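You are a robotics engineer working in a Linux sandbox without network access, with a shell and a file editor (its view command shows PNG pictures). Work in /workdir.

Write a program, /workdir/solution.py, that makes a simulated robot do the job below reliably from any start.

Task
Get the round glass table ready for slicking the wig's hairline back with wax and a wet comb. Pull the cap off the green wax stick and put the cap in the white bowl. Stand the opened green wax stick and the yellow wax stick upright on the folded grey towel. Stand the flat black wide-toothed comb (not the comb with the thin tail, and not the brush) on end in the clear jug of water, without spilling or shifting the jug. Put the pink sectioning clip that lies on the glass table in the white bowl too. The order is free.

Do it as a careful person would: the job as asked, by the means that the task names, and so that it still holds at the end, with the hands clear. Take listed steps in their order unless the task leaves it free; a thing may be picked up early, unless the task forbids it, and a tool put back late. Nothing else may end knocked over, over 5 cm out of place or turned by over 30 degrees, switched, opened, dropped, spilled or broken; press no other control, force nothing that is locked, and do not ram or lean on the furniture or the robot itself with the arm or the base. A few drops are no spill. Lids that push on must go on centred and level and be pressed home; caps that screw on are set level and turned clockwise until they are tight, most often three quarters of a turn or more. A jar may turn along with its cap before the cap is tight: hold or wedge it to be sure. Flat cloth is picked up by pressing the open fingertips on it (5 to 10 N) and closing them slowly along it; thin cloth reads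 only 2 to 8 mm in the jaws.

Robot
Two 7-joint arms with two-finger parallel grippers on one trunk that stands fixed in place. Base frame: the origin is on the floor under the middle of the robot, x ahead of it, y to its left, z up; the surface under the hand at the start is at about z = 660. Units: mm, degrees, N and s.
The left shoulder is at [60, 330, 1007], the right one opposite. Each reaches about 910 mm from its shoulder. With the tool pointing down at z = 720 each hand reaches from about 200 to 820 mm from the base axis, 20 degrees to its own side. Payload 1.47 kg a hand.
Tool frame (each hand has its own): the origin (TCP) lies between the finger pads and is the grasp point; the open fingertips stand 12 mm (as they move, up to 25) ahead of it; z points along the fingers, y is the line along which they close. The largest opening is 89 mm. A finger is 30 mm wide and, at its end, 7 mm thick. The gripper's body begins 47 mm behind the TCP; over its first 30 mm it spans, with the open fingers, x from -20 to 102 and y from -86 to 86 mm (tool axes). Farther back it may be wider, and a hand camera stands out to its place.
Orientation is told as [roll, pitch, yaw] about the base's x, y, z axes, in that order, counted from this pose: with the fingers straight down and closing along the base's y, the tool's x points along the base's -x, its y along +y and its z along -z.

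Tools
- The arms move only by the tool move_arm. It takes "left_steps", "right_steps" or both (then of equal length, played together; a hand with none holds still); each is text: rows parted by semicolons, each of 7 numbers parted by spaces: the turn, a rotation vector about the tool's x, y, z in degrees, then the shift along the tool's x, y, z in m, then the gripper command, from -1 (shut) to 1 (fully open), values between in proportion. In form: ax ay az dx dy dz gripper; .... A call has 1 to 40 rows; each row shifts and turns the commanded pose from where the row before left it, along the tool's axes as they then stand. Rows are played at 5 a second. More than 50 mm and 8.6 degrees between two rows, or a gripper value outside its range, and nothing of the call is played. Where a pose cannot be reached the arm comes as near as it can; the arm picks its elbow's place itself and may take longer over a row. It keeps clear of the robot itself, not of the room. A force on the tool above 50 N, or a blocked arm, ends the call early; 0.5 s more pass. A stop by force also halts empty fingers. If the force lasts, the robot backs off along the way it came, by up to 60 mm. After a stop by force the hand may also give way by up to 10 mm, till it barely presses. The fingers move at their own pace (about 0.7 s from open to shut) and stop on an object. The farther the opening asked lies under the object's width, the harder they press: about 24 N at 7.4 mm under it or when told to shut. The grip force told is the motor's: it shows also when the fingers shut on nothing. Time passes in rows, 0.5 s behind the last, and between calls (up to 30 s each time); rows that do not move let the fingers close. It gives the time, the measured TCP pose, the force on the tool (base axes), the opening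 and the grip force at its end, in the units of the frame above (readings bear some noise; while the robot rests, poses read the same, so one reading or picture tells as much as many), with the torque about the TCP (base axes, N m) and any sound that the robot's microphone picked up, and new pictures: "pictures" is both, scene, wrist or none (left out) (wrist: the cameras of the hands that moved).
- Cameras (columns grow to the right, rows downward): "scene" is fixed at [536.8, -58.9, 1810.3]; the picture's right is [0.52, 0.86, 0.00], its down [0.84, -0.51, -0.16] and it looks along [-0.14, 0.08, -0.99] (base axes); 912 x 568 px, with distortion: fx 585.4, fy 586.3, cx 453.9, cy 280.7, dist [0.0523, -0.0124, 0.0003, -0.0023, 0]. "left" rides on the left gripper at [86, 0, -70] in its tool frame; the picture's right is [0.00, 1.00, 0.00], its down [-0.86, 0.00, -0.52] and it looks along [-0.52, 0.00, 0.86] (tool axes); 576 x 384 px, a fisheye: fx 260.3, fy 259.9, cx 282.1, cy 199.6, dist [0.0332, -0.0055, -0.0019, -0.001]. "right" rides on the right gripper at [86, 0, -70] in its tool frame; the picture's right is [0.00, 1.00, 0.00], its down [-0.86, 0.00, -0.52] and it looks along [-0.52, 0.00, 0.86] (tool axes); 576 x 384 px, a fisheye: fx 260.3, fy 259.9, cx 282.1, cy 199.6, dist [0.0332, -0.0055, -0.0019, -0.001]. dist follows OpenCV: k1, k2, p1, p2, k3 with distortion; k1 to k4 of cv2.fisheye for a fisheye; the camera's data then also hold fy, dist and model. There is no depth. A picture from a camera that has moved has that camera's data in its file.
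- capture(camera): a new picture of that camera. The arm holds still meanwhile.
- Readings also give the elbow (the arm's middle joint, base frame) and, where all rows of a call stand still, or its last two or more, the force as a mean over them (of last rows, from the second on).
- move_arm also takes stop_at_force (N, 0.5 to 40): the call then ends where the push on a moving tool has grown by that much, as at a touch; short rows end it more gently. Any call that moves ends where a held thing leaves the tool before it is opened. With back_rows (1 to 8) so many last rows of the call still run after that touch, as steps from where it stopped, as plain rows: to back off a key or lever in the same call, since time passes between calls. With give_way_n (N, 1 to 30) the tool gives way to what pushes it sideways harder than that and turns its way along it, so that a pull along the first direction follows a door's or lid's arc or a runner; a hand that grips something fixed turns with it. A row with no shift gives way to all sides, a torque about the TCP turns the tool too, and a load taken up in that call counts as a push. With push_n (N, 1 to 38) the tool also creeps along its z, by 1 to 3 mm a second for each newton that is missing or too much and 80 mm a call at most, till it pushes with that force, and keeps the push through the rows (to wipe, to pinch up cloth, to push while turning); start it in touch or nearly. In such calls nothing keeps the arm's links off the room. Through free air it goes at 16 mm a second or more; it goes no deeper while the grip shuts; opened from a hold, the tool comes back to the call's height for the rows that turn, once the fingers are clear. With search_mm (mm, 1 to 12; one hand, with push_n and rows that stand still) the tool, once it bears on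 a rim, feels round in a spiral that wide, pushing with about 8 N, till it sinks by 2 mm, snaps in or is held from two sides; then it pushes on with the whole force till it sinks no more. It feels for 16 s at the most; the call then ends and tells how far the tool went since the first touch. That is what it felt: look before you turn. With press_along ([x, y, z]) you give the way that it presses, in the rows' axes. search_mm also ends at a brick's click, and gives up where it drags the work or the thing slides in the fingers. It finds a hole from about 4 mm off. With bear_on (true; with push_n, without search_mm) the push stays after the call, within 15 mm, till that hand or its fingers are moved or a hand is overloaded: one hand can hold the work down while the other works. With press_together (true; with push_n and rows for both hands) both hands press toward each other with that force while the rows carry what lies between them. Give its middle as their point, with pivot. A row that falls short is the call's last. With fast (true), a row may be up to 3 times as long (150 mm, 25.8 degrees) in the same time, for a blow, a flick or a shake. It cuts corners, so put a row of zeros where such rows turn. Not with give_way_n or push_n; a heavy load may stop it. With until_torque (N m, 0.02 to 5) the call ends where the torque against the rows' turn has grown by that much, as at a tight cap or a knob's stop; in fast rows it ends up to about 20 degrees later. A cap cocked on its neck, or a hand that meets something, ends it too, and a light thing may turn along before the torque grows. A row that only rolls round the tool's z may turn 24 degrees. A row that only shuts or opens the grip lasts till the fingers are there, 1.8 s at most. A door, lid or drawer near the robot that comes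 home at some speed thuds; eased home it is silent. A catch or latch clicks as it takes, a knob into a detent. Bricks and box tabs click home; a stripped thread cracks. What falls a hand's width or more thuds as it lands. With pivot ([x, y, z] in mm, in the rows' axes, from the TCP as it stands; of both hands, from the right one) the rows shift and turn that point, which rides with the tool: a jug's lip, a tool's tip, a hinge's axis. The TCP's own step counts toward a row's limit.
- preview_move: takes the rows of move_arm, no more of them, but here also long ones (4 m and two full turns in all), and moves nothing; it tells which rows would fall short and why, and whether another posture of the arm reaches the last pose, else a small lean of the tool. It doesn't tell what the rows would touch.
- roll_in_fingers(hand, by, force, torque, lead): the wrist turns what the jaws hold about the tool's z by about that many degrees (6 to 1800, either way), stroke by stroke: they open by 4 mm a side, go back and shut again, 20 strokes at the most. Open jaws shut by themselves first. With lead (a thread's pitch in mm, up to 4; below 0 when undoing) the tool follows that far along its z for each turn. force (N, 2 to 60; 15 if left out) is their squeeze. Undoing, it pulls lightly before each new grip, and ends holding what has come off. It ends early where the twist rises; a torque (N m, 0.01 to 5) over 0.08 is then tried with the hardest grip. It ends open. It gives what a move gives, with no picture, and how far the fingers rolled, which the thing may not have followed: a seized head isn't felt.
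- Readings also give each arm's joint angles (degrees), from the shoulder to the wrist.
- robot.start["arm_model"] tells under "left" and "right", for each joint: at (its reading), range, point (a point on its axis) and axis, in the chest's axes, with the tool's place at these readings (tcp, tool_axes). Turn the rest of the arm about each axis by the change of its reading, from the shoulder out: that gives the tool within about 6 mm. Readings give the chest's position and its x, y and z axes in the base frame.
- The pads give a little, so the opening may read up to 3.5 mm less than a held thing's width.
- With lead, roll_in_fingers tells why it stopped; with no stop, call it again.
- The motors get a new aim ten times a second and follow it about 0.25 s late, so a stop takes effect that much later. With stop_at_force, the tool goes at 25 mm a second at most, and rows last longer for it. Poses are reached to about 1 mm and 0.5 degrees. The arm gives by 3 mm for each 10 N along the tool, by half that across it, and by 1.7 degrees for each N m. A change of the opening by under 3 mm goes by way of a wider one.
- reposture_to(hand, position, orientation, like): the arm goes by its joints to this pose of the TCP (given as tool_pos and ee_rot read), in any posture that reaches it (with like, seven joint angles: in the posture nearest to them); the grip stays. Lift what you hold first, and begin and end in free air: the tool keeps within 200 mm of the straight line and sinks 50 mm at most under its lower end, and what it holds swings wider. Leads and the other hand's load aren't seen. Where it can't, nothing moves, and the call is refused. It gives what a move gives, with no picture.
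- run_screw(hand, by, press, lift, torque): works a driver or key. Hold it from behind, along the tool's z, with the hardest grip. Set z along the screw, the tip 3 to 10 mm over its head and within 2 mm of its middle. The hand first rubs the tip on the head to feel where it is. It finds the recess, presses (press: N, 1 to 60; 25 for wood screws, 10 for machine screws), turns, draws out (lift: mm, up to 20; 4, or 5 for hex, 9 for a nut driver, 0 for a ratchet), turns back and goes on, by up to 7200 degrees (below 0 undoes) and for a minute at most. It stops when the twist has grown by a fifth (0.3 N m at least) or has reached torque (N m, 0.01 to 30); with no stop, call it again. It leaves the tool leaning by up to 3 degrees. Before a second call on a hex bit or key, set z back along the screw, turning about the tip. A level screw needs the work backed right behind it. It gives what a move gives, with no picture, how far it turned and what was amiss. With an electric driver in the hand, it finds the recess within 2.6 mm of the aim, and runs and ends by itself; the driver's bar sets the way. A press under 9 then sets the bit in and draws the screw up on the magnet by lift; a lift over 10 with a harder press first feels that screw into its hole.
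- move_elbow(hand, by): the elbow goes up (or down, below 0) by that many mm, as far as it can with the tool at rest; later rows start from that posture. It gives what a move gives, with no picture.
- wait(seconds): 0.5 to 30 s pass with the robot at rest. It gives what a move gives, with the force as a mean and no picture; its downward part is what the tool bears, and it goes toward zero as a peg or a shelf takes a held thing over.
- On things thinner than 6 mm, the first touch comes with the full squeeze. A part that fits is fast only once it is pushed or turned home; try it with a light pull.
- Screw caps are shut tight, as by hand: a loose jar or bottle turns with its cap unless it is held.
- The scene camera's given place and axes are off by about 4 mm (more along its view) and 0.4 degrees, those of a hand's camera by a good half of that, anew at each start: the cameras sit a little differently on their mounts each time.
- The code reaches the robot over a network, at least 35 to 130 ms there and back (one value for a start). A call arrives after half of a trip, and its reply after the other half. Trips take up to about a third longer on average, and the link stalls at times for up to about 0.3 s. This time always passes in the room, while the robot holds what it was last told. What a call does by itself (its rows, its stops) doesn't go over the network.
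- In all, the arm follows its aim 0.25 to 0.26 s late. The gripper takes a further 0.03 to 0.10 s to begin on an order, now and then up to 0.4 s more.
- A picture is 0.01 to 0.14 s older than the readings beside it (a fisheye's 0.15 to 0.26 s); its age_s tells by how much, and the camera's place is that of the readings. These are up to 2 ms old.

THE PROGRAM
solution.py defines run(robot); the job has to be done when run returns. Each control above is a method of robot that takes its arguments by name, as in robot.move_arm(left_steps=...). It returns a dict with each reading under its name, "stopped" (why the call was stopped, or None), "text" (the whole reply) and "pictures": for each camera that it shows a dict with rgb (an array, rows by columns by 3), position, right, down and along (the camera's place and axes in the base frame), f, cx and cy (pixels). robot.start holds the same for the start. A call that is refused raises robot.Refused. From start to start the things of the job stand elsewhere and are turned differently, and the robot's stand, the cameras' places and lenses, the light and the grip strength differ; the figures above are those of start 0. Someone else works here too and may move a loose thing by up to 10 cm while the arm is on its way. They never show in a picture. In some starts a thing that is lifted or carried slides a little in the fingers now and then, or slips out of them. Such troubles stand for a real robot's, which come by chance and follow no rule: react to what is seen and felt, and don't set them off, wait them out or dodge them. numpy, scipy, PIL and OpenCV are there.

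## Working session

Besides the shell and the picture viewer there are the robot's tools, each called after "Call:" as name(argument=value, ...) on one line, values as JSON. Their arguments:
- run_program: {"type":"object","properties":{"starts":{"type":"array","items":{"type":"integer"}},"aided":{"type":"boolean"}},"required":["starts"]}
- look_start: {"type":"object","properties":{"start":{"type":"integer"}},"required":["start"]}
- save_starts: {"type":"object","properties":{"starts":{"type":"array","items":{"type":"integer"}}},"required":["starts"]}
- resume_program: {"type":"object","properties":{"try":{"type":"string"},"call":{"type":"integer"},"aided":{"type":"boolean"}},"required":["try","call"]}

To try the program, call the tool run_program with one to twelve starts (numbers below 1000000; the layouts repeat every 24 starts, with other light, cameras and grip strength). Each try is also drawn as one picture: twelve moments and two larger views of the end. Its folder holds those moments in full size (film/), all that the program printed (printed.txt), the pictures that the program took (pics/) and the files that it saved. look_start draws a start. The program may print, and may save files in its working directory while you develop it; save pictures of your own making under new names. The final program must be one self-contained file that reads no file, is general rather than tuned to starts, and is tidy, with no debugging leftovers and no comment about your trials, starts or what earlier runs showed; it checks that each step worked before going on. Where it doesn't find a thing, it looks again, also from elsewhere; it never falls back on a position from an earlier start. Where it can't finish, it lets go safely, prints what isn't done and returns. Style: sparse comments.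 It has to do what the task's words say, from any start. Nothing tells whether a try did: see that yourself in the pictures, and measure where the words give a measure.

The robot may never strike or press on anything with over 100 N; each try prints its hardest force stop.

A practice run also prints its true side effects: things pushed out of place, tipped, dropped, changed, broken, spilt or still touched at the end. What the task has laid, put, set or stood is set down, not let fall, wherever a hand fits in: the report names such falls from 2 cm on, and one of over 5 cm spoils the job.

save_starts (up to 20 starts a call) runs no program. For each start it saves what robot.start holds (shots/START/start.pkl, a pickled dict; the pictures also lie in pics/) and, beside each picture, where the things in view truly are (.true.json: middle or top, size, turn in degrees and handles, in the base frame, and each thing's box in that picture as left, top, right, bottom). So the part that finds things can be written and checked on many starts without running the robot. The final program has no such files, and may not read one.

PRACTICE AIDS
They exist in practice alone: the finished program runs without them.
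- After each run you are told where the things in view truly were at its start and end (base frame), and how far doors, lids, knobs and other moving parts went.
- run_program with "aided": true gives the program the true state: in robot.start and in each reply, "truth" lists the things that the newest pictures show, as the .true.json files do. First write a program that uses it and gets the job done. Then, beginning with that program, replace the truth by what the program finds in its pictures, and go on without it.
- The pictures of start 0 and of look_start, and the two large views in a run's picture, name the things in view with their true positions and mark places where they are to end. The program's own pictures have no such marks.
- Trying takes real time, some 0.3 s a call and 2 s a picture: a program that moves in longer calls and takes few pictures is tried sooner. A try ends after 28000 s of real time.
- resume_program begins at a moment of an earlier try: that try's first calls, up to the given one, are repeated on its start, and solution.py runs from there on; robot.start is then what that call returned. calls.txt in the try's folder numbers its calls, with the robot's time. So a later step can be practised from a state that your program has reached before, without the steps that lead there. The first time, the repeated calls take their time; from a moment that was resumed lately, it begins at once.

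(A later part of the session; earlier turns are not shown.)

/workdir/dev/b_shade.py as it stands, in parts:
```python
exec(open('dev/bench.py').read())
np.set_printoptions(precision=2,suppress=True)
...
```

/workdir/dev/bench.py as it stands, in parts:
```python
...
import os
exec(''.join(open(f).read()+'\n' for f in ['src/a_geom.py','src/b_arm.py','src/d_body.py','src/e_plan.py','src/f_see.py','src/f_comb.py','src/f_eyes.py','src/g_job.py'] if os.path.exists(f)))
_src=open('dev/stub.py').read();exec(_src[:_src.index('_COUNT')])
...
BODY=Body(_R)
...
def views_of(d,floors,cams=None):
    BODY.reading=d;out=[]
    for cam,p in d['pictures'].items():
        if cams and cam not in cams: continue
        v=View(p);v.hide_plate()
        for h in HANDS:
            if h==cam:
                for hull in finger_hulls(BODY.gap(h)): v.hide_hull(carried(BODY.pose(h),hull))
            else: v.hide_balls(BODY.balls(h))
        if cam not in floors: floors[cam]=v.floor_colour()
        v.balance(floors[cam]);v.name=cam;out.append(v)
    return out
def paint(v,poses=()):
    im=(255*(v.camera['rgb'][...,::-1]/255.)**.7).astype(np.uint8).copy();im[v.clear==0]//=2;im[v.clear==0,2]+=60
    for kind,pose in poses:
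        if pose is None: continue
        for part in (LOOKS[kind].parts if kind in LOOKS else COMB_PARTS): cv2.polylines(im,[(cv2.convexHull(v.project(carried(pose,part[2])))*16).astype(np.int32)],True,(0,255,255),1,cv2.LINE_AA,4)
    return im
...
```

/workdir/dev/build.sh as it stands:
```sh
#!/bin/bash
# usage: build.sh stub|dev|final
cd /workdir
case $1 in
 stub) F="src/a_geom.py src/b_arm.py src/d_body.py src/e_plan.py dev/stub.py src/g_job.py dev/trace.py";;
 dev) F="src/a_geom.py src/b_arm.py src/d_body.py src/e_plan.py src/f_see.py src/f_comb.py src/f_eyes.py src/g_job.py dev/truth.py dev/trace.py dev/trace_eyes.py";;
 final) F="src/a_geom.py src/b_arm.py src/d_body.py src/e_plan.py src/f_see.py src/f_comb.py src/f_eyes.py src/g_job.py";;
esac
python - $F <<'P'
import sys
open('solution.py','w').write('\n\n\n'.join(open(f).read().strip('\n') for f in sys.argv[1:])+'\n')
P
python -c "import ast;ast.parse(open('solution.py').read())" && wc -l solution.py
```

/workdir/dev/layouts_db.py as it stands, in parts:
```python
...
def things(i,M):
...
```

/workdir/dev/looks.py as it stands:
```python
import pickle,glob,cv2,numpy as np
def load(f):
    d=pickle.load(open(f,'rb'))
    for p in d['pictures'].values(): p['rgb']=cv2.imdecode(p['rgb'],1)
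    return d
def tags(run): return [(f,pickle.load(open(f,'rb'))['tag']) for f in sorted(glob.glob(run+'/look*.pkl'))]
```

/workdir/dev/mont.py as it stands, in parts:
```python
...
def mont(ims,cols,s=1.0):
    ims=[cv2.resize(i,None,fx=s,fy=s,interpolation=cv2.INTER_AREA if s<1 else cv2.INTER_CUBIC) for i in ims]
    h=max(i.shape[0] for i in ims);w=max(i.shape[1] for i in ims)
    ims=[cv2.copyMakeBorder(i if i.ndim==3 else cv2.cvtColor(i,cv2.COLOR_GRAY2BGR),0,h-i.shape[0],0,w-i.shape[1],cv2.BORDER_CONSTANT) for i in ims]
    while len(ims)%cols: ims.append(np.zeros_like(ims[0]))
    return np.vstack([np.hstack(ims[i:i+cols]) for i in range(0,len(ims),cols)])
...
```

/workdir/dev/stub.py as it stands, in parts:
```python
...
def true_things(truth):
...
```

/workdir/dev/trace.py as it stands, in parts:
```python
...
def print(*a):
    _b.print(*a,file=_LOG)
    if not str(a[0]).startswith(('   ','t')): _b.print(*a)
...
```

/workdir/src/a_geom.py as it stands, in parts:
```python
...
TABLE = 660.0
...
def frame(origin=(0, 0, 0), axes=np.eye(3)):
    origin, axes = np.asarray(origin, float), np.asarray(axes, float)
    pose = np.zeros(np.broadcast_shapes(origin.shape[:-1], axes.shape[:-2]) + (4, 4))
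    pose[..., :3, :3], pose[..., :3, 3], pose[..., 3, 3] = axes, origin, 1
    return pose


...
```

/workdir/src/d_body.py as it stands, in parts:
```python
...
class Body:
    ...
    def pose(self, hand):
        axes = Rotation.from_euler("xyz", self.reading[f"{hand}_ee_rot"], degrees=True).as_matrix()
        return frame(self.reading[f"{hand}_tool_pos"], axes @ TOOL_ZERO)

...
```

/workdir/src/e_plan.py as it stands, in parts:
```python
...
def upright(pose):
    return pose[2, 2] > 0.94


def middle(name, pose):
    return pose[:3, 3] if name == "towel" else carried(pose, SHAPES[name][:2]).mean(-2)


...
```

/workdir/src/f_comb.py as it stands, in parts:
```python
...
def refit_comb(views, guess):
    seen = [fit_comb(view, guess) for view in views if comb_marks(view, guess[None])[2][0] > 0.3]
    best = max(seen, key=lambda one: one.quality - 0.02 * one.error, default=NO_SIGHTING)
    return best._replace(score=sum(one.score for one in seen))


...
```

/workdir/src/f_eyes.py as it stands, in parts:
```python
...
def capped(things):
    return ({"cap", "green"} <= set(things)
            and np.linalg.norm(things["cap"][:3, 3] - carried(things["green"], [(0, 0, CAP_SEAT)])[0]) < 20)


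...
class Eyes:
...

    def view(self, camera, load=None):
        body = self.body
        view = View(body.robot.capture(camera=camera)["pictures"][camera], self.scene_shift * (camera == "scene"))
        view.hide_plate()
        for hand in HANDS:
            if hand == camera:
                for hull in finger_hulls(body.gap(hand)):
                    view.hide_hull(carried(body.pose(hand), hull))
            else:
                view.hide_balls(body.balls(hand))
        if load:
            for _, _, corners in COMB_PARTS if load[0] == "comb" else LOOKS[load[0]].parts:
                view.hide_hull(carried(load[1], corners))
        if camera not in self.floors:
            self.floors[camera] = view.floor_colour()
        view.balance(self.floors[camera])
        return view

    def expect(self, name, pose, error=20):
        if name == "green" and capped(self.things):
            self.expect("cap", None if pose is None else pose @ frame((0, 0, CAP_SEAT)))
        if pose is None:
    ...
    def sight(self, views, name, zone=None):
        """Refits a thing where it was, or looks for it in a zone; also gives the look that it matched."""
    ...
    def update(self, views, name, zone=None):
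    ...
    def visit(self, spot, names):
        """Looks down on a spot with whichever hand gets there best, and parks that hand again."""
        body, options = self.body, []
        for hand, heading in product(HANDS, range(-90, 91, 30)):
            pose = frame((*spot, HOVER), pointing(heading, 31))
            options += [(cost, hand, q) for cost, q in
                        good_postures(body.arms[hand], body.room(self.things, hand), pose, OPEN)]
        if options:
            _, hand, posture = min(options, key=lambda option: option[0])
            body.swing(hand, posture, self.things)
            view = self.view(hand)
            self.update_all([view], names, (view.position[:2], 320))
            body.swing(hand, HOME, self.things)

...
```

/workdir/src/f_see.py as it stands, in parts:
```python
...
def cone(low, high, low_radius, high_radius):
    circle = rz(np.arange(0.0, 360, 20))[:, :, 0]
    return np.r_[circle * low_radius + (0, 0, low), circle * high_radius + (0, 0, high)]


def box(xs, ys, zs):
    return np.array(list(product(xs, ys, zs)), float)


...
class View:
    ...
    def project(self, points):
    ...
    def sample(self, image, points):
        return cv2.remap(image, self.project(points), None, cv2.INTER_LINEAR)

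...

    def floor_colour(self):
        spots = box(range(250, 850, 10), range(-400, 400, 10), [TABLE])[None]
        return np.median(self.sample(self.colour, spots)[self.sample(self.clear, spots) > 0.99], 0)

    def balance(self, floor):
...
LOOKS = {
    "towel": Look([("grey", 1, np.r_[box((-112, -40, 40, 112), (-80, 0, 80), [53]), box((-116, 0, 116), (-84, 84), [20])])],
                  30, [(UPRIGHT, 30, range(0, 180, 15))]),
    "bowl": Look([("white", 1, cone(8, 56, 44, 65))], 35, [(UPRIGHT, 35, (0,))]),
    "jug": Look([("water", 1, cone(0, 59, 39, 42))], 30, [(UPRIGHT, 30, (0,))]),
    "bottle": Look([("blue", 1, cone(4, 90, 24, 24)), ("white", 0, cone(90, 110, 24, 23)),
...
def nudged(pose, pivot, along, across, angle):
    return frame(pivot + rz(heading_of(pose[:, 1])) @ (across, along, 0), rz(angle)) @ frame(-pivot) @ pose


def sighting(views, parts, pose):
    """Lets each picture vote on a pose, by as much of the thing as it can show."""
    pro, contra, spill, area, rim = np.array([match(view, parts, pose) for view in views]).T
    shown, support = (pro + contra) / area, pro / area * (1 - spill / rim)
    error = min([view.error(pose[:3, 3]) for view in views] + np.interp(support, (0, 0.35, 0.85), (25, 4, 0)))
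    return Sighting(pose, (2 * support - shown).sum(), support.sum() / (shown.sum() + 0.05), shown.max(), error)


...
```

```bash
cd /workdir && python - <<'E'
def sub(f,a,b):
    s=open(f).read();assert s.count(a)==1,(f,a);open(f,'w').write(s.replace(a,b))
sub('src/f_see.py','''    def floor_colour(self):
        spots = box(range(250, 850, 10), range(-400, 400, 10), [TABLE])[None]
        return np.median(self.sample(self.colour, spots)[self.sample(self.clear, spots) > 0.99], 0)
''','''    def colour_at(self, spots):
        shown = self.sample(self.colour, spots[None])[self.sample(self.clear, spots[None]) > 0.99]
        return np.median(shown if len(shown) else self.colour[self.clear > 0], 0)
''')
sub('src/f_eyes.py','''    def view(self, camera, load=None):
        body = self.body
''','''    def view(self, camera, load=None, shaded=None):
        """A picture with the robot and its load blanked out, brightened as needed for a spot in the hand's shadow."""
        body = self.body
''')
sub('src/f_eyes.py','''        if camera not in self.floors:
            self.floors[camera] = view.floor_colour()
        view.balance(self.floors[camera])
        return view
''','''        if camera not in self.floors:
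            self.floors[camera] = view.colour_at(box(range(250, 850, 10), range(-400, 400, 10), [TABLE]))
        floor = self.floors[camera].copy()
        if shaded is not None:
            floor[0] = np.clip(view.colour_at(shaded + cone(0, 0, 55, 75))[0], floor[0] - 0.7, floor[0])
        view.balance(floor)
        return view
''')
sub('src/f_eyes.py','''        view = self.view(hand)
        self.update([view], name)
''','''        view = self.view(hand, shaded=middle(name, things[name]))
        self.update([view], name)
''')
sub('dev/bench.py','v.floor_colour()','v.colour_at(box(range(250, 850, 10), range(-400, 400, 10), [TABLE]))')
E
cat > dev/b_near.py <<'E'
exec(open('dev/bench.py').read())
class Replay:
    start=_st
    def capture(s,camera): return {'pictures':{camera:s.d['pictures'][camera]}}
rng=np.random.default_rng(0);R=collections.defaultdict(list)
for run in sorted(glob.glob('runs/01[2-6]_*'))[int(sys.argv[1])::2]:
    fl={};K={}
    for f,t in tags(run):
        K.update(true_things(pickle.load(open(f,'rb'))['truth'].values()))
        if not fl: views_of(load(f),fl)
        w=t.split()
        if len(w)==3 and w[1] in ('green','yellow','clip') and w[2]=='-' and upright(K[w[1]]):
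            n=w[1];r=Replay();r.d=load(f);b=Body(r);b.reading=r.d;e=Eyes(b);e.floors=fl;e.things.update(K);e.things[n]=nudged(K[n],K[n][:3,3],*rng.normal(0,3,2),0)
            for k,sh in enumerate((None,middle(n,K[n]))):
                s,kind=e.sight([e.view(w[0],shaded=sh)],n)
                R[n,k].append((s.quality,np.hypot(*(s.pose-K[n])[:2,3]) if s.pose is not None else 99,n=='green' and (kind=='capped')!=capped(K),f[9:-4]))
for k,v in sorted(R.items()):
    a=np.array([x[:3] for x in v]);print(k,len(v),'q',np.percentile(a[:,0],[0,5,25,50]).round(2),'err',np.percentile(a[:,1],[50,90,100]).round(1),'kind wrong',a[:,2].sum(),v[a[:,0].argmin()][3],v[a[:,1].argmax()][3])
E
python dev/b_near.py 0 > /tmp/n0.txt & python dev/b_near.py 1 > /tmp/n1.txt; wait; cat /tmp/n0.txt /tmp/n1.txt
```

```text
('clip', 0) 67 q [0.51 0.72 0.79 0.82] err [ 2.3  5.2 27.4] kind wrong 0.0 start63/look21 start49/look18
('clip', 1) 67 q [0.01 0.68 0.79 0.82] err [ 2.2  5.  27.2] kind wrong 0.0 start49/look18 start63/look20
('green', 0) 99 q [0.72 0.79 0.88 0.9 ] err [2.6 5.1 7.4] kind wrong 0.0 start73/look08 start55/look01
('green', 1) 99 q [0.7  0.76 0.87 0.89] err [2.7 5.1 7.4] kind wrong 0.0 start73/look08 start55/look01
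('yellow', 0) 57 q [0.37 0.6  0.81 0.88] err [2.3 4.2 5.5] kind wrong 0.0 start57/look17 start65/look66
('yellow', 1) 57 q [0.69 0.75 0.85 0.88] err [2.2 4.2 5. ] kind wrong 0.0 start65/look65 start53/look11
('clip', 0) 60 q [0.58 0.6  0.8  0.83] err [ 2.8  5.3 15.7] kind wrong 0.0 start66/look21 start56/look26
('clip', 1) 60 q [0.58 0.61 0.8  0.83] err [ 2.8  5.5 27.8] kind wrong 0.0 start66/look21 start52/look24
('green', 0) 93 q [0.73 0.78 0.84 0.88] err [2.2 5.5 7.4] kind wrong 2.0 start58/look03 start68/look02
('green', 1) 93 q [0.73 0.76 0.84 0.88] err [2.2 5.4 7.4] kind wrong 2.0 start58/look03 start68/look02
('yellow', 0) 56 q [0.   0.01 0.73 0.84] err [ 2.9  4.5 12. ] kind wrong 0.0 start76/look15 start68/look13
('yellow', 1) 56 q [0.69 0.77 0.82 0.88] err [2.6 4.  5.6] kind wrong 0.0 start58/look11 start68/look13
```

```bash
cd /workdir && cat >> dev/b_near.py <<'E'
for k,v in sorted(R.items()):
    if k[1]: print(k,[(x[3],round(float(x[0]),2),round(float(x[1]))) for x in v if x[2] or x[1]>8])
E
python dev/b_near.py 0 > /tmp/n0.txt & python dev/b_near.py 1 > /tmp/n1.txt; wait; tail -qn3 /tmp/n0.txt /tmp/n1.txt
```

```text
('clip', 1) [('start63/look20', 0.66, 27), ('start77/look22', 0.74, 13)]
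('green', 1) []
('yellow', 1) []
('clip', 1) [('start52/look24', 0.65, 28)]
('green', 1) [('start56/look03', 0.76, 3), ('start76/look03', 0.75, 4)]
('yellow', 1) []
```

```bash
cd /workdir && grep -A2 "look0[123] " runs/013_start56/log.txt runs/016_start76/log.txt | cut -c1-150; grep -A1 "look2[01] " runs/015_start63/log.txt;  grep -A1 "look2[34] " runs/012_start52/log.txt; python dev/show2.py 013_start56/03/capped 016_start76/03/capped 015_start63/20/clip 012_start52/24/clip
```

```text
runs/013_start56/log.txt:   look01 right green - t26 cpu15 shift [-6. -2.  0.]
runs/013_start56/log.txt-      green: capped q0.87 s0.84 v0.7 e4.4 -> kept ERR 6
runs/013_start56/log.txt:   look02 right green - t29 cpu15 shift [-6. -2.  0.]
runs/013_start56/log.txt-      green: capped q0.78 s0.95 v0.6 e3.6 -> at [ 364. -357.  660.] ERR 5
runs/013_start56/log.txt:   look03 right green - t31 cpu15 shift [-6. -2.  0.]
runs/013_start56/log.txt-      green: green q0.73 s0.49 v0.3 e6.5 -> kept ERR 5
runs/013_start56/log.txt-   t52 l [ 366. -356.  822.] gap 48.4  ['heard: pop']
--
runs/016_start76/log.txt:   look01 right green - t31 cpu14 shift [-4.  2.  0.]
runs/016_start76/log.txt-      green: capped q0.80 s0.82 v0.6 e5.0 -> at [ 536. -112.  660.] ERR 1
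runs/016_start76/log.txt:   look02 right green - t33 cpu15 shift [-4.  2.  0.]
runs/016_start76/log.txt-      green: capped q0.78 s0.94 v0.6 e3.7 -> at [ 536. -110.  660.] ERR 3
runs/016_start76/log.txt:   look03 right green - t35 cpu15 shift [-4.  2.  0.]
runs/016_start76/log.txt-      green: green q0.76 s0.48 v0.3 e6.5 -> kept ERR 3
runs/016_start76/log.txt-   t56 l [ 537. -108.  823.] gap 48.7  ['heard: pop']
   look20 left clip - t209 cpu45 shift [2. 9. 0.]
      clip: clip q0.64 s0.80 v0.3 e5.4 -> at [ 283. -120.  660.] ERR 26
   look21 left clip - t211 cpu45 shift [2. 9. 0.]
      clip: clip q0.62 s0.83 v0.3 e5.2 -> at [ 283. -120.  660.] ERR 26
   look23 right clip - t240 cpu42 shift [-1.  2.  0.]
      clip: clip q0.61 s0.94 v0.3 e4.9 -> at [ 608. -180.  660.] ERR 3
   look24 right clip - t242 cpu42 shift [-1.  2.  0.]
      clip: clip q0.58 s0.96 v0.2 e4.9 -> kept ERR 3
```

View /workdir/out/m.png

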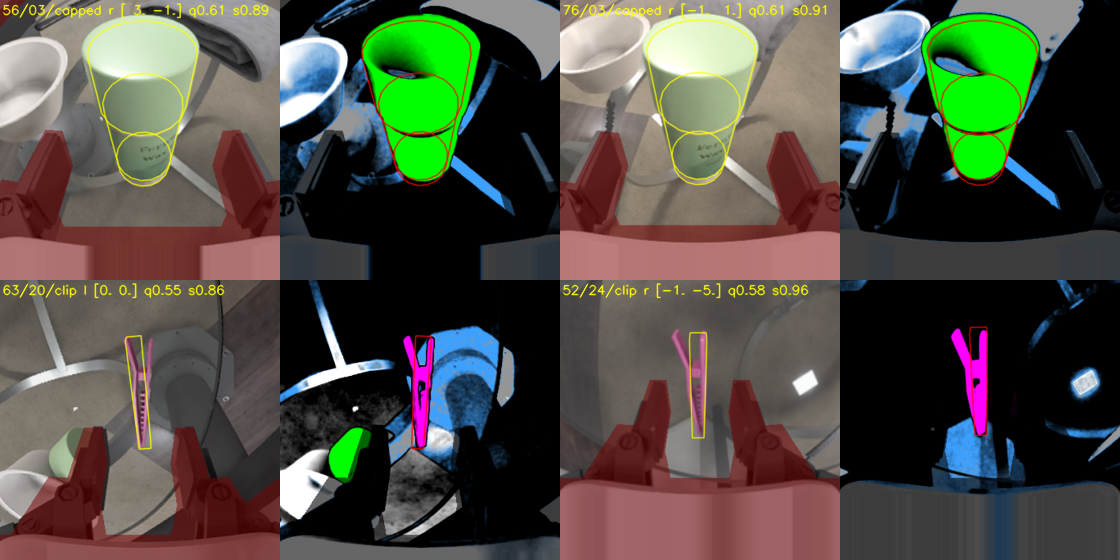

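```bash
cd /workdir && dev/build.sh dev
```

```text
1702 solution.py
```

Call:
run_program(starts=[99,97,94,100,82,91], aided=true)

```text
start 99: the program ran to its end; ended at 307 s after 195 calls; force stops 0; side effects: none; picture: runs/018_start99/film.png
truly, at the start (base frame, mm): green hair wax stick middle [510.0, -100.0, 718.0], turned 90.0 degrees; tint bowl middle [390.0, -154.0, 689.0], turned -12.0 degrees; folded hand towel middle [428.0, 162.0, 687.0], turned -96.0 degrees; yellow hair wax stick middle [727.0, -177.0, 718.0], turned 68.0 degrees; wide-tooth comb middle [278.0, 299.0, 663.0], turned -92.0 degrees; water jug middle [625.0, 31.0, 717.0], turned 21.0 degrees; sectioning clip middle [606.0, -109.0, 665.0], turned -17.0 degrees; wax stick cap middle [510.0, -100.0, 766.0], turned 90.0 degrees; foam mousse pump middle [351.0, 450.0, 821.0], slid to -0.0 (shut 0.0, open 13.0); foam mousse bottle middle [350.0, 450.0, 733.0], turned 90.0 degrees; green wax stick twist base middle [510.0, -100.0, 666.0], turned to -0.0 degrees (shut 0.0, open 540.0); yellow stick wax middle [727.0, -177.0, 760.0], slid to 8.0 (shut 0.0, open 8.0); pink clip jaw middle [605.0, -109.0, 672.0], turned to -0.0 degrees (shut 0.0, open 28.0)
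truly, at the end (base frame, mm): green hair wax stick middle [426.0, 108.0, 774.0], turned 105.0 degrees; tint bowl middle [390.0, -154.0, 689.0], turned -12.0 degrees; folded hand towel middle [428.0, 162.0, 687.0], turned -96.0 degrees; yellow hair wax stick middle [434.0, 219.0, 774.0], turned -127.0 degrees; wide-tooth comb middle [614.0, 54.0, 756.0], turned -86.0 degrees; water jug middle [625.0, 31.0, 717.0], turned 21.0 degrees; sectioning clip middle [393.0, -176.0, 696.0], turned -136.0 degrees; foam mousse pump middle [351.0, 450.0, 821.0], slid to -0.0 (shut 0.0, open 13.0); yellow stick wax middle [434.0, 219.0, 815.0], slid to 8.0 (shut 0.0, open 8.0); foam mousse bottle middle [350.0, 450.0, 733.0], turned 90.0 degrees; yellow wax stick twist base middle [434.0, 219.0, 721.0], turned to 539.7 degrees (shut 0.0, open 540.0); pink clip jaw middle [396.0, -174.0, 701.0], turned to -0.0 degrees (shut 0.0, open 28.0)
truly, parts that move: foam mousse pump slides from 0 (shut) to 13 (open) mm: -0 at the start, -0 to -0 on the way, -0 at the end; green wax stick twist base turns from 0 (shut) to 540 (open) degrees: -0 at the start, -0 to 0.2 on the way, 0.2 at the end; yellow stick wax slides from 0 (shut) to 8 (open) mm: 8 at the start, 8 to 8 on the way, 8 at the end; pink clip jaw turns from 0 (shut) to 28 (open) degrees: -0 at the start, -0 to -0 on the way, -0 at the end; yellow wax stick twist base turns from 0 (shut) to 540 (open) degrees: 540 at the start, 539.7 to 540 on the way, 539.7 at the end
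Done.

start 97: the program ran to its end; ended at 379 s after 234 calls; force stops 0; side effects: none; picture: runs/018_start97/film.png
truly, at the start (base frame, mm): green hair wax stick middle [361.0, -361.0, 718.0], turned 45.0 degrees; tint bowl middle [242.0, -242.0, 689.0], turned 141.0 degrees; folded hand towel middle [561.0, -118.0, 687.0], turned 129.0 degrees; yellow hair wax stick middle [459.0, -569.0, 718.0], turned 23.0 degrees; wide-tooth comb middle [234.0, -52.0, 663.0], turned -145.0 degrees; water jug middle [674.0, -367.0, 717.0], turned 140.0 degrees; sectioning clip middle [333.0, -503.0, 665.0], turned 38.0 degrees; yellow stick wax middle [459.0, -569.0, 760.0], slid to 8.0 (shut 0.0, open 8.0); wax stick cap middle [361.0, -361.0, 766.0], turned 45.0 degrees; foam mousse pump middle [637.0, 140.0, 821.0], slid to -0.0 (shut 0.0, open 13.0); yellow wax stick twist base middle [459.0, -569.0, 666.0], turned to 540.0 degrees (shut 0.0, open 540.0); pink clip jaw middle [333.0, -503.0, 672.0], turned to -0.0 degrees (shut 0.0, open 28.0); green wax stick twist base middle [361.0, -361.0, 666.0], turned to -0.0 degrees (shut 0.0, open 540.0); foam mousse bottle middle [636.0, 141.0, 733.0], turned 45.0 degrees; tail comb middle [608.0, -559.0, 662.0], turned 70.0 degrees; hair lock middle [878.0, -523.0, 872.0]
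truly, at the end (base frame, mm): green hair wax stick middle [526.0, -74.0, 774.0], turned 77.0 degrees; tint bowl middle [242.0, -243.0, 689.0], turned 141.0 degrees; folded hand towel middle [561.0, -118.0, 687.0], turned 129.0 degrees; yellow hair wax stick middle [595.0, -160.0, 774.0], turned 98.0 degrees; wide-tooth comb middle [693.0, -545.0, 663.0], turned 87.0 degrees; water jug middle [674.0, -367.0, 717.0], turned 140.0 degrees; sectioning clip middle [223.0, -250.0, 696.0], turned 149.0 degrees; yellow stick wax middle [595.0, -160.0, 815.0], slid to 8.0 (shut 0.0, open 8.0); pink clip jaw middle [226.0, -252.0, 701.0], turned to -0.0 degrees (shut 0.0, open 28.0); wax stick cap middle [256.0, -232.0, 681.0], turned 31.0 degrees; foam mousse pump middle [637.0, 140.0, 821.0], slid to -0.0 (shut 0.0, open 13.0)
truly, parts that move: yellow stick wax slides from 0 (shut) to 8 (open) mm: 8 at the start, 8 to 8 on the way, 8 at the end; foam mousse pump slides from 0 (shut) to 13 (open) mm: -0 at the start, -0 to -0 on the way, -0 at the end; yellow wax stick twist base turns from 0 (shut) to 540 (open) degrees: 540 at the start, 540 to 540 on the way, 540 at the end; pink clip jaw turns from 0 (shut) to 28 (open) degrees: -0 at the start, -0 to -0 on the way, -0 at the end; green wax stick twist base turns from 0 (shut) to 540 (open) degrees: -0 at the start, -0 to 0.3 on the way, 0 at the end
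Not done: the comb does not stand in the jug.

start 94: the program ran to its end; ended at 303 s after 206 calls; force stops 0; side effects: none; picture: runs/018_start94/film.png
truly, at the start (base frame, mm): green hair wax stick middle [537.0, -113.0, 718.0], turned 45.0 degrees; tint bowl middle [426.0, 20.0, 689.0], turned 55.0 degrees; folded hand towel middle [643.0, 106.0, 687.0], turned 45.0 degrees; yellow hair wax stick middle [636.0, -322.0, 718.0], turned 23.0 degrees; wide-tooth comb middle [460.0, 251.0, 663.0], turned 102.0 degrees; water jug middle [863.0, 21.0, 717.0], turned 97.0 degrees; sectioning clip middle [498.0, -242.0, 665.0], turned -19.0 degrees; wax stick cap middle [537.0, -113.0, 766.0], turned 45.0 degrees; yellow stick wax middle [636.0, -322.0, 760.0], slid to 8.0 (shut 0.0, open 8.0); pink clip jaw middle [498.0, -242.0, 672.0], turned to -0.0 degrees (shut 0.0, open 28.0); green wax stick twist base middle [537.0, -113.0, 666.0], turned to -0.0 degrees (shut 0.0, open 540.0)
truly, at the end (base frame, mm): green hair wax stick middle [603.0, 69.0, 774.0], turned 61.0 degrees; tint bowl middle [428.0, 20.0, 689.0], turned 55.0 degrees; folded hand towel middle [643.0, 106.0, 687.0], turned 45.0 degrees; yellow hair wax stick middle [692.0, 161.0, 774.0], turned 129.0 degrees; wide-tooth comb middle [840.0, 0.0, 756.0], turned 23.0 degrees; water jug middle [863.0, 21.0, 717.0], turned 97.0 degrees; sectioning clip middle [415.0, 9.0, 695.0], turned -18.0 degrees
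truly, parts that move: yellow stick wax slides from 0 (shut) to 8 (open) mm: 8 at the start, 8 to 8 on the way, 8 at the end; pink clip jaw turns from 0 (shut) to 28 (open) degrees: -0 at the start, -0 to -0 on the way, -0 at the end; green wax stick twist base turns from 0 (shut) to 540 (open) degrees: -0 at the start, -0 to 0.6 on the way, 0.6 at the end; yellow wax stick twist base turns from 0 (shut) to 540 (open) degrees: 540 at the start, 539.6 to 540 on the way, 539.6 at the end; foam mousse pump slides from 0 (shut) to 13 (open) mm: -0 at the start, -0 to -0 on the way, -0 at the end
Looking again: the clip is not where it was.
Done.

start 100: the program ran to its end; ended at 275 s after 189 calls; force stops 0; side effects: none; picture: runs/018_start100/film.png
truly, at the start (base frame, mm): green hair wax stick middle [537.0, -113.0, 718.0], turned 45.0 degrees; tint bowl middle [418.0, 11.0, 689.0], turned -76.0 degrees; folded hand towel middle [625.0, 148.0, 687.0], turned 52.0 degrees; yellow hair wax stick middle [636.0, -322.0, 718.0], turned 23.0 degrees; wide-tooth comb middle [601.0, 387.0, 663.0], turned 30.0 degrees; water jug middle [790.0, -22.0, 717.0], turned -128.0 degrees; sectioning clip middle [714.0, -261.0, 665.0], turned -135.0 degrees; wax stick cap middle [537.0, -113.0, 766.0], turned 45.0 degrees; yellow stick wax middle [636.0, -322.0, 760.0], slid to 8.0 (shut 0.0, open 8.0); green wax stick twist base middle [537.0, -113.0, 666.0], turned to -0.0 degrees (shut 0.0, open 540.0); yellow wax stick twist base middle [636.0, -322.0, 666.0], turned to 540.0 degrees (shut 0.0, open 540.0); pink clip jaw middle [714.0, -261.0, 672.0], turned to -0.0 degrees (shut 0.0, open 28.0); tail comb middle [785.0, -311.0, 662.0],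 turned 70.0 degrees
truly, at the end (base frame, mm): green hair wax stick middle [659.0, 199.0, 774.0], turned 53.0 degrees; tint bowl middle [420.0, 11.0, 689.0], turned -75.0 degrees; folded hand towel middle [625.0, 148.0, 687.0], turned 52.0 degrees; yellow hair wax stick middle [590.0, 109.0, 774.0], turned 34.0 degrees; wide-tooth comb middle [816.0, -32.0, 756.0], turned 137.0 degrees; water jug middle [790.0, -22.0, 717.0], turned -128.0 degrees; sectioning clip middle [404.0, -2.0, 695.0], turned -22.0 degrees; yellow stick wax middle [590.0, 109.0, 815.0], slid to 8.0 (shut 0.0, open 8.0)
truly, parts that move: yellow stick wax slides from 0 (shut) to 8 (open) mm: 8 at the start, 8 to 8 on the way, 8 at the end; green wax stick twist base turns from 0 (shut) to 540 (open) degrees: -0 at the start, -0 to 0.6 on the way, 0 at the end; yellow wax stick twist base turns from 0 (shut) to 540 (open) degrees: 540 at the start, 539.3 to 540 on the way, 539.3 at the end; pink clip jaw turns from 0 (shut) to 28 (open) degrees: -0 at the start, -0 to -0 on the way, -0 at the end; foam mousse pump slides from 0 (shut) to 13 (open) mm: -0 at the start, -0 to -0 on the way, -0 at the end
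Done.

start 82: the program ran to its end; ended at 378 s after 245 calls; force stops 0; side effects: none; picture: runs/018_start82/film.png
truly, at the start (base frame, mm): green hair wax stick middle [467.0, -113.0, 718.0], turned 45.0 degrees; tint bowl middle [317.0, -29.0, 689.0], turned 47.0 degrees; folded hand towel middle [627.0, 148.0, 687.0], turned 66.0 degrees; yellow hair wax stick middle [565.0, -322.0, 718.0], turned 23.0 degrees; wide-tooth comb middle [418.0, 299.0, 663.0], turned -62.0 degrees; water jug middle [764.0, -60.0, 717.0], turned -167.0 degrees; sectioning clip middle [536.0, -44.0, 665.0], turned 131.0 degrees; wax stick cap middle [467.0, -113.0, 766.0], turned 45.0 degrees; yellow stick wax middle [565.0, -322.0, 760.0], slid to 8.0 (shut 0.0, open 8.0); foam mousse pump middle [744.0, 388.0, 821.0], slid to -0.0 (shut 0.0, open 13.0); pink clip jaw middle [537.0, -44.0, 672.0], turned to -0.0 degrees (shut 0.0, open 28.0); foam mousse bottle middle [743.0, 389.0, 733.0], turned 45.0 degrees; green wax stick twist base middle [467.0, -113.0, 666.0], turned to -0.0 degrees (shut 0.0, open 540.0); yellow wax stick twist base middle [565.0, -322.0, 666.0], turned to 540.0 degrees (shut 0.0, open 540.0)
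truly, at the end (base frame, mm): green hair wax stick middle [606.0, 94.0, 774.0], turned 88.0 degrees; tint bowl middle [317.0, -31.0, 689.0], turned 49.0 degrees; folded hand towel middle [627.0, 148.0, 687.0], turned 66.0 degrees; yellow hair wax stick middle [650.0, 196.0, 774.0], turned 7.0 degrees; wide-tooth comb middle [803.0, -61.0, 754.0], turned 169.0 degrees; water jug middle [764.0, -60.0, 717.0], turned -167.0 degrees; sectioning clip middle [293.0, -37.0, 696.0], turned -46.0 degrees; yellow stick wax middle [650.0, 196.0, 815.0], slid to 8.0 (shut 0.0, open 8.0)
truly, parts that move: yellow stick wax slides from 0 (shut) to 8 (open) mm: 8 at the start, 8 to 8 on the way, 8 at the end; foam mousse pump slides from 0 (shut) to 13 (open) mm: -0 at the start, -0 to -0 on the way, -0 at the end; pink clip jaw turns from 0 (shut) to 28 (open) degrees: -0 at the start, -0 to -0 on the way, -0 at the end; green wax stick twist base turns from 0 (shut) to 540 (open) degrees: -0 at the start, -0 to 0.7 on the way, 0 at the end; yellow wax stick twist base turns from 0 (shut) to 540 (open) degrees: 540 at the start, 539.4 to 540 on the way, 539.4 at the end
Looking again: the clip is not where it was.
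Done.

start 91: the program ran to its end; ended at 350 s after 229 calls; force stops 0; side effects: none; picture: runs/018_start91/film.png
truly, at the start (base frame, mm): green hair wax stick middle [560.0, -50.0, 718.0], turned 90.0 degrees; tint bowl middle [403.0, -74.0, 689.0], turned -84.0 degrees; folded hand towel middle [508.0, 196.0, 687.0], turned -4.0 degrees; yellow hair wax stick middle [777.0, -128.0, 718.0], turned 68.0 degrees; wide-tooth comb middle [215.0, 213.0, 663.0], turned 59.0 degrees; water jug middle [865.0, 277.0, 717.0], turned -109.0 degrees; sectioning clip middle [671.0, -84.0, 665.0], turned 68.0 degrees; wax stick cap middle [560.0, -50.0, 766.0], turned 90.0 degrees; foam mousse pump middle [401.0, 500.0, 821.0], slid to -0.0 (shut 0.0, open 13.0); foam mousse bottle middle [400.0, 500.0, 733.0], turned 90.0 degrees; green wax stick twist base middle [560.0, -50.0, 666.0], turned to -0.0 degrees (shut 0.0, open 540.0)
truly, at the end (base frame, mm): green hair wax stick middle [561.0, 201.0, 774.0], turned 105.0 degrees; tint bowl middle [403.0, -74.0, 689.0], turned -85.0 degrees; folded hand towel middle [508.0, 196.0, 687.0], turned -4.0 degrees; yellow hair wax stick middle [456.0, 209.0, 774.0], turned 68.0 degrees; wide-tooth comb middle [895.0, 282.0, 756.0], turned 173.0 degrees; water jug middle [865.0, 277.0, 717.0], turned -109.0 degrees; sectioning clip middle [384.0, -82.0, 696.0], turned 152.0 degrees; foam mousse pump middle [401.0, 500.0, 821.0], slid to -0.0 (shut 0.0, open 13.0); yellow stick wax middle [456.0, 209.0, 815.0], slid to 8.0 (shut 0.0, open 8.0); foam mousse bottle middle [400.0, 500.0, 733.0], turned 90.0 degrees; yellow wax stick twist base middle [456.0, 209.0, 721.0], turned to 539.2 degrees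 (shut 0.0, open 540.0)
truly, parts that move: foam mousse pump slides from 0 (shut) to 13 (open) mm: -0 at the start, -0 to -0 on the way, -0 at the end; green wax stick twist base turns from 0 (shut) to 540 (open) degrees: -0 at the start, -0 to 0.3 on the way, 0 at the end; yellow stick wax slides from 0 (shut) to 8 (open) mm: 8 at the start, 8 to 8 on the way, 8 at the end; pink clip jaw turns from 0 (shut) to 28 (open) degrees: -0 at the start, -0 to -0 on the way, -0 at the end; yellow wax stick twist base turns from 0 (shut) to 540 (open) degrees: 540 at the start, 539.2 to 540 on the way, 539.2 at the end
Looking again: the right hand fell short of its aim.
Done.
```

```bash
cd /workdir && grep -n "STEP comb" runs/018_start97/log.txt; awk '/STEP comb/{f=1} f' runs/018_start97/log.txt | cut -c1-170 | grep -v "towel:\|bowl:\|bottle:\|yellow:\|green:\|cap:\|clip:"; grep -B6 -A2 "fell short" runs/018_start91/log.txt | cut -c1-200
```

```text
97:t236 STEP comb left cost 9.7 slide
115:t274 STEP comb right cost 0.3 jug
t236 STEP comb left cost 9.7 slide
   look21 left comb - t252 cpu57 shift [2. 8. 0.]
      comb: comb q0.66 s1.00 v1.7 e3.6 -> at [237. -54. 663.] ERR 3
   look22 left comb - t255 cpu57 shift [2. 8. 0.]
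      comb: comb q0.78 s1.00 v1.8 e3.0 -> at [236. -54. 663.] ERR 3
   look23 left comb - t257 cpu57 shift [2. 8. 0.]
      comb: comb q0.78 s1.00 v1.7 e2.8 -> at [235. -54. 663.] ERR 2
   t261 l [241. -22. 688.] gap 66.1 touch 
   look24 survey t274 cpu58 shift [2. 8. 0.]
      jug: jug q0.84 s1.00 v1.7 e5.1 -> kept ERR 5
      comb: comb q0.53 s1.00 v3.2 e6.0 ANY comb q0.54 s1.00 v3.1 e6.0 -> at [254. -50. 663.] ERR 2
t274 STEP comb right cost 0.3 jug
   look25 right comb - t289 cpu67 shift [2. 8. 0.]
      comb: comb q0.69 s1.00 v1.7 e3.9 -> at [255. -49. 663.] ERR 3
   look26 right comb - t292 cpu67 shift [2. 8. 0.]
      comb: comb q0.75 s1.00 v1.6 e3.7 -> at [255. -50. 663.] ERR 2
   look27 right comb - t294 cpu67 shift [2. 8. 0.]
      comb: comb q0.78 s1.00 v1.6 e3.7 -> kept ERR 2
   t298 r [293.   6. 685.] gap 49.4 touch 
   look28 right jug comb t313 cpu68 shift [2. 8. 0.]
      jug: jug q0.69 s0.55 v0.3 e15.1 -> at [ 692. -406.  660.] ERR 34
   look29 right jug comb t316 cpu69 shift [2. 8. 0.]
      jug: jug q0.69 s0.55 v0.3 e15.1 -> at [ 692. -406.  660.] ERR 34
   t326 r [ 703. -421.  831.] gap 24.4 touch 
   t327 r [ 703. -421.  831.] gap 42.5  ['heard: thud']
   look30 survey t337 cpu69 shift [2. 8. 0.]
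      jug: jug q0.85 s1.00 v1.8 e5.1 -> at [ 685. -368.  660.] ERR 6
      new in jug 0.15
      comb: ANY comb q0.21 s1.00 v2.5 e6.1 -> LOST
   look31 tour t346 cpu74 shift [2. 8. 0.]
      comb: ANY comb q0.33 s0.92 v0.4 e5.2 -> LOST
   look32 tour t354 cpu75 shift [2. 8. 0.]
      comb: ANY comb q0.43 s0.82 v0.6 e5.9 -> LOST
   look33 tour t362 cpu77 shift [2. 8. 0.]
      comb: ANY comb q0.40 s1.00 v0.6 e4.1 -> LOST
   look34 tour t372 cpu79 shift [2. 8. 0.]
      comb: ANY comb q0.35 s0.83 v0.7 e6.1 -> LOST
Not done: the comb does not stand in the jug.
      clip: clip q0.71 s0.75 v0.7 e7.3 -> at [381. -82. 701.] ERR 3
      comb: comb q0.80 s1.00 v3.6 e6.9 -> kept ERR 6
t229 STEP comb right cost 10.4 slide
   look21 right comb - t244 cpu39 shift [-0. -8.  0.]
      comb: comb q0.83 s1.00 v1.8 e3.7 -> at [214. 211. 663.] ERR 2
   t246 r [220. 208. 772.] gap 66.0  ['ached as far as the arm can: row 6 (row 6: the arm would meet the other arm; short by 11.0 mm and 0.0 degrees)']
Looking again: the right hand fell short of its aim.
   t248 r [210. 214. 836.] gap 66.0  ['ached as far as the arm can: row 4 (row 4: the arm would meet the other arm; short by 11.0 mm and 0.0 degrees)']
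   look22 survey t254 cpu39 shift [-0. -8.  0.]
```

View /workdir/runs/018_start97/film.png

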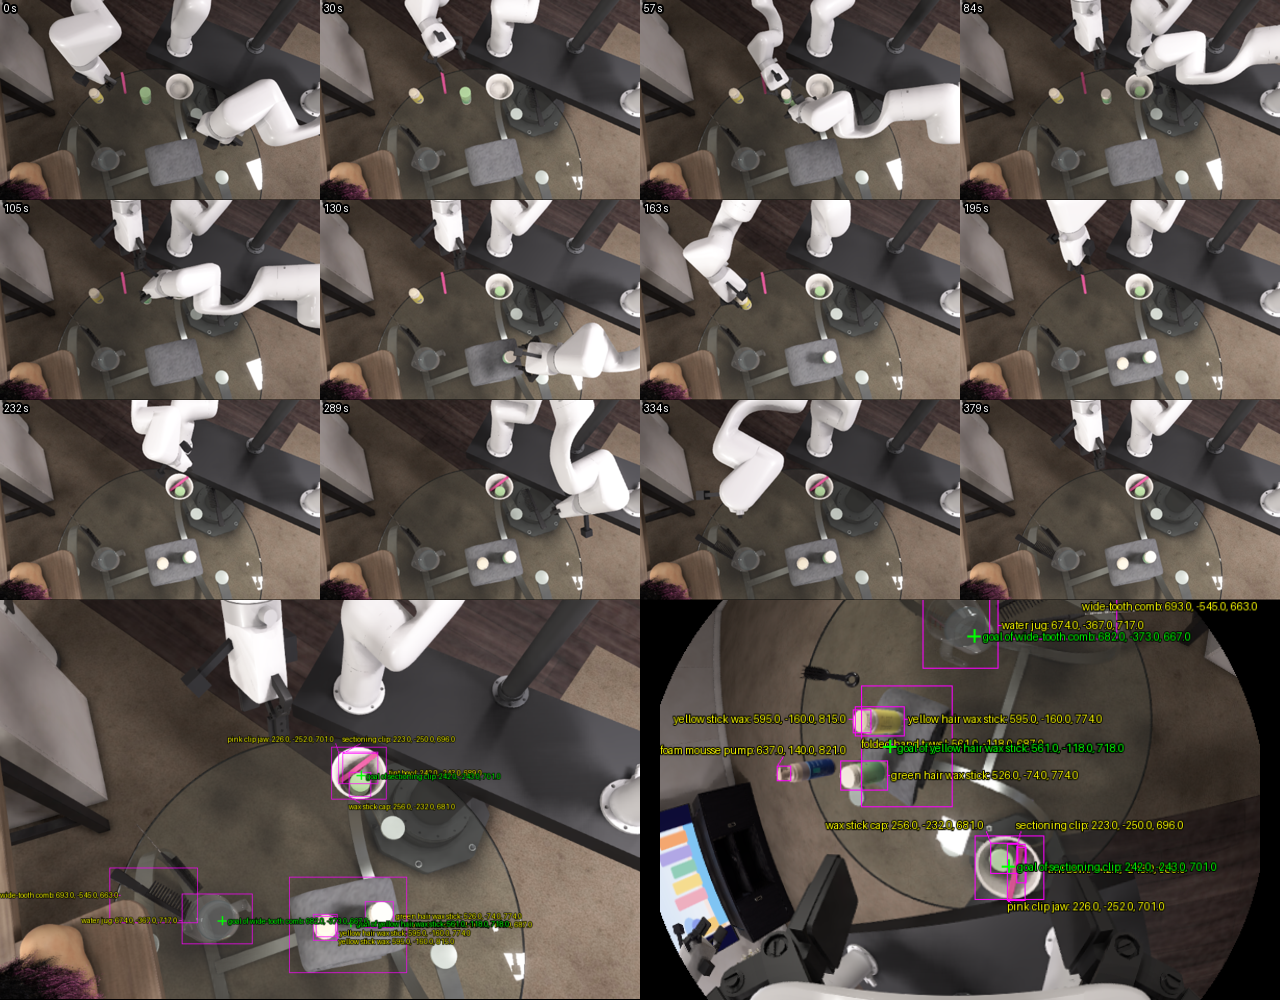

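```bash
cd /workdir && cat > dev/b_97.py <<'E'
exec(open('dev/bench.py').read())
run='runs/018_start97';fl={};K={}
for f,t in tags(run):
    K.update(true_things(pickle.load(open(f,'rb'))['truth'].values()))
    if not fl: views_of(load(f),fl)
    if 'look28' in f: break
d=load(f);vs=views_of(d,fl);ims=[];e=Eyes(BODY);e.things.update(K);s=e.sight(vs,'jug')[0];bad=frame((692,-406,660))
print(s[1:],s.pose[:2,3])
for v in vs:
    t=sighting([v],LOOKS['jug'].parts,K['jug']);b=sighting([v],LOOKS['jug'].parts,bad)
    print(v.name,'true q%.2f s%.2f v%.2f'%(t.quality,t.seen,t.score),'bad q%.2f s%.2f v%.2f'%(b.quality,b.seen,b.score))
    v.clear=v.unexplained
    c=v.project(K['jug'][:3,3]+(0,0,40)).astype(int);im=paint(v,[('jug',bad),('jug',K['jug'])]);im=cv2.copyMakeBorder(im,90,90,90,90,0)
    c=np.clip(c,0,[im.shape[1]-181,im.shape[0]-181]);ims.append(cv2.resize(im[c[1]:c[1]+180,c[0]:c[0]+180],None,fx=2.4,fy=2.4,interpolation=cv2.INTER_CUBIC))
for l in (30,32,34):
    d=load(run+'/look%d.pkl'%l);K.update(true_things(d['truth'].values()));vs=views_of(d,fl)
    for v in vs:
        r=refit_comb([v],K['comb']);print(l,v.name,r[1:])
    v=vs[0];c=v.project(K['comb'][:3,3]).astype(int);im=cv2.copyMakeBorder(paint(v),90,90,90,90,0)
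    c=np.clip(c,0,[im.shape[1]-181,im.shape[0]-181]);ims.append(cv2.resize(im[c[1]:c[1]+180,c[0]:c[0]+180],None,fx=2.4,fy=2.4,interpolation=cv2.INTER_CUBIC))
cv2.imwrite('out/m.png',mont(ims,3,1))
E
python dev/b_97.py
```

```text
(np.float64(0.30380462449629925), np.float64(0.6840970440202199), np.float64(0.4309895932674408), np.float64(17.408303819749328)) [ 682.27473293 -362.19465974]
scene true q0.29 s0.04 v0.01 bad q0.00 s0.00 v0.00
left true q0.61 s0.43 v0.15 bad q0.68 s0.54 v0.26
right true q0.03 s0.21 v-0.19 bad q0.01 s0.21 v-0.20
30 scene (np.float64(1.7553975859690518), np.float32(0.7651468), np.float32(1.0), np.float64(6.248708925057486))
30 left (np.float64(0.3923214121632966), np.float32(0.31606978), np.float32(1.0), np.float64(13.920041382927883))
30 right (np.float64(0.34533184908241343), np.float32(0.04389893), np.float32(0.32529178), np.float64(10.582928827076955))
32 left (np.float64(1.2909837012029897), np.float32(0.6649053), np.float32(0.85714287), np.float64(7.389046330116603))
34 left (np.float64(0.46872665308764877), np.float32(0.25538576), np.float32(0.6169172), np.float64(8.29051993196478))
```

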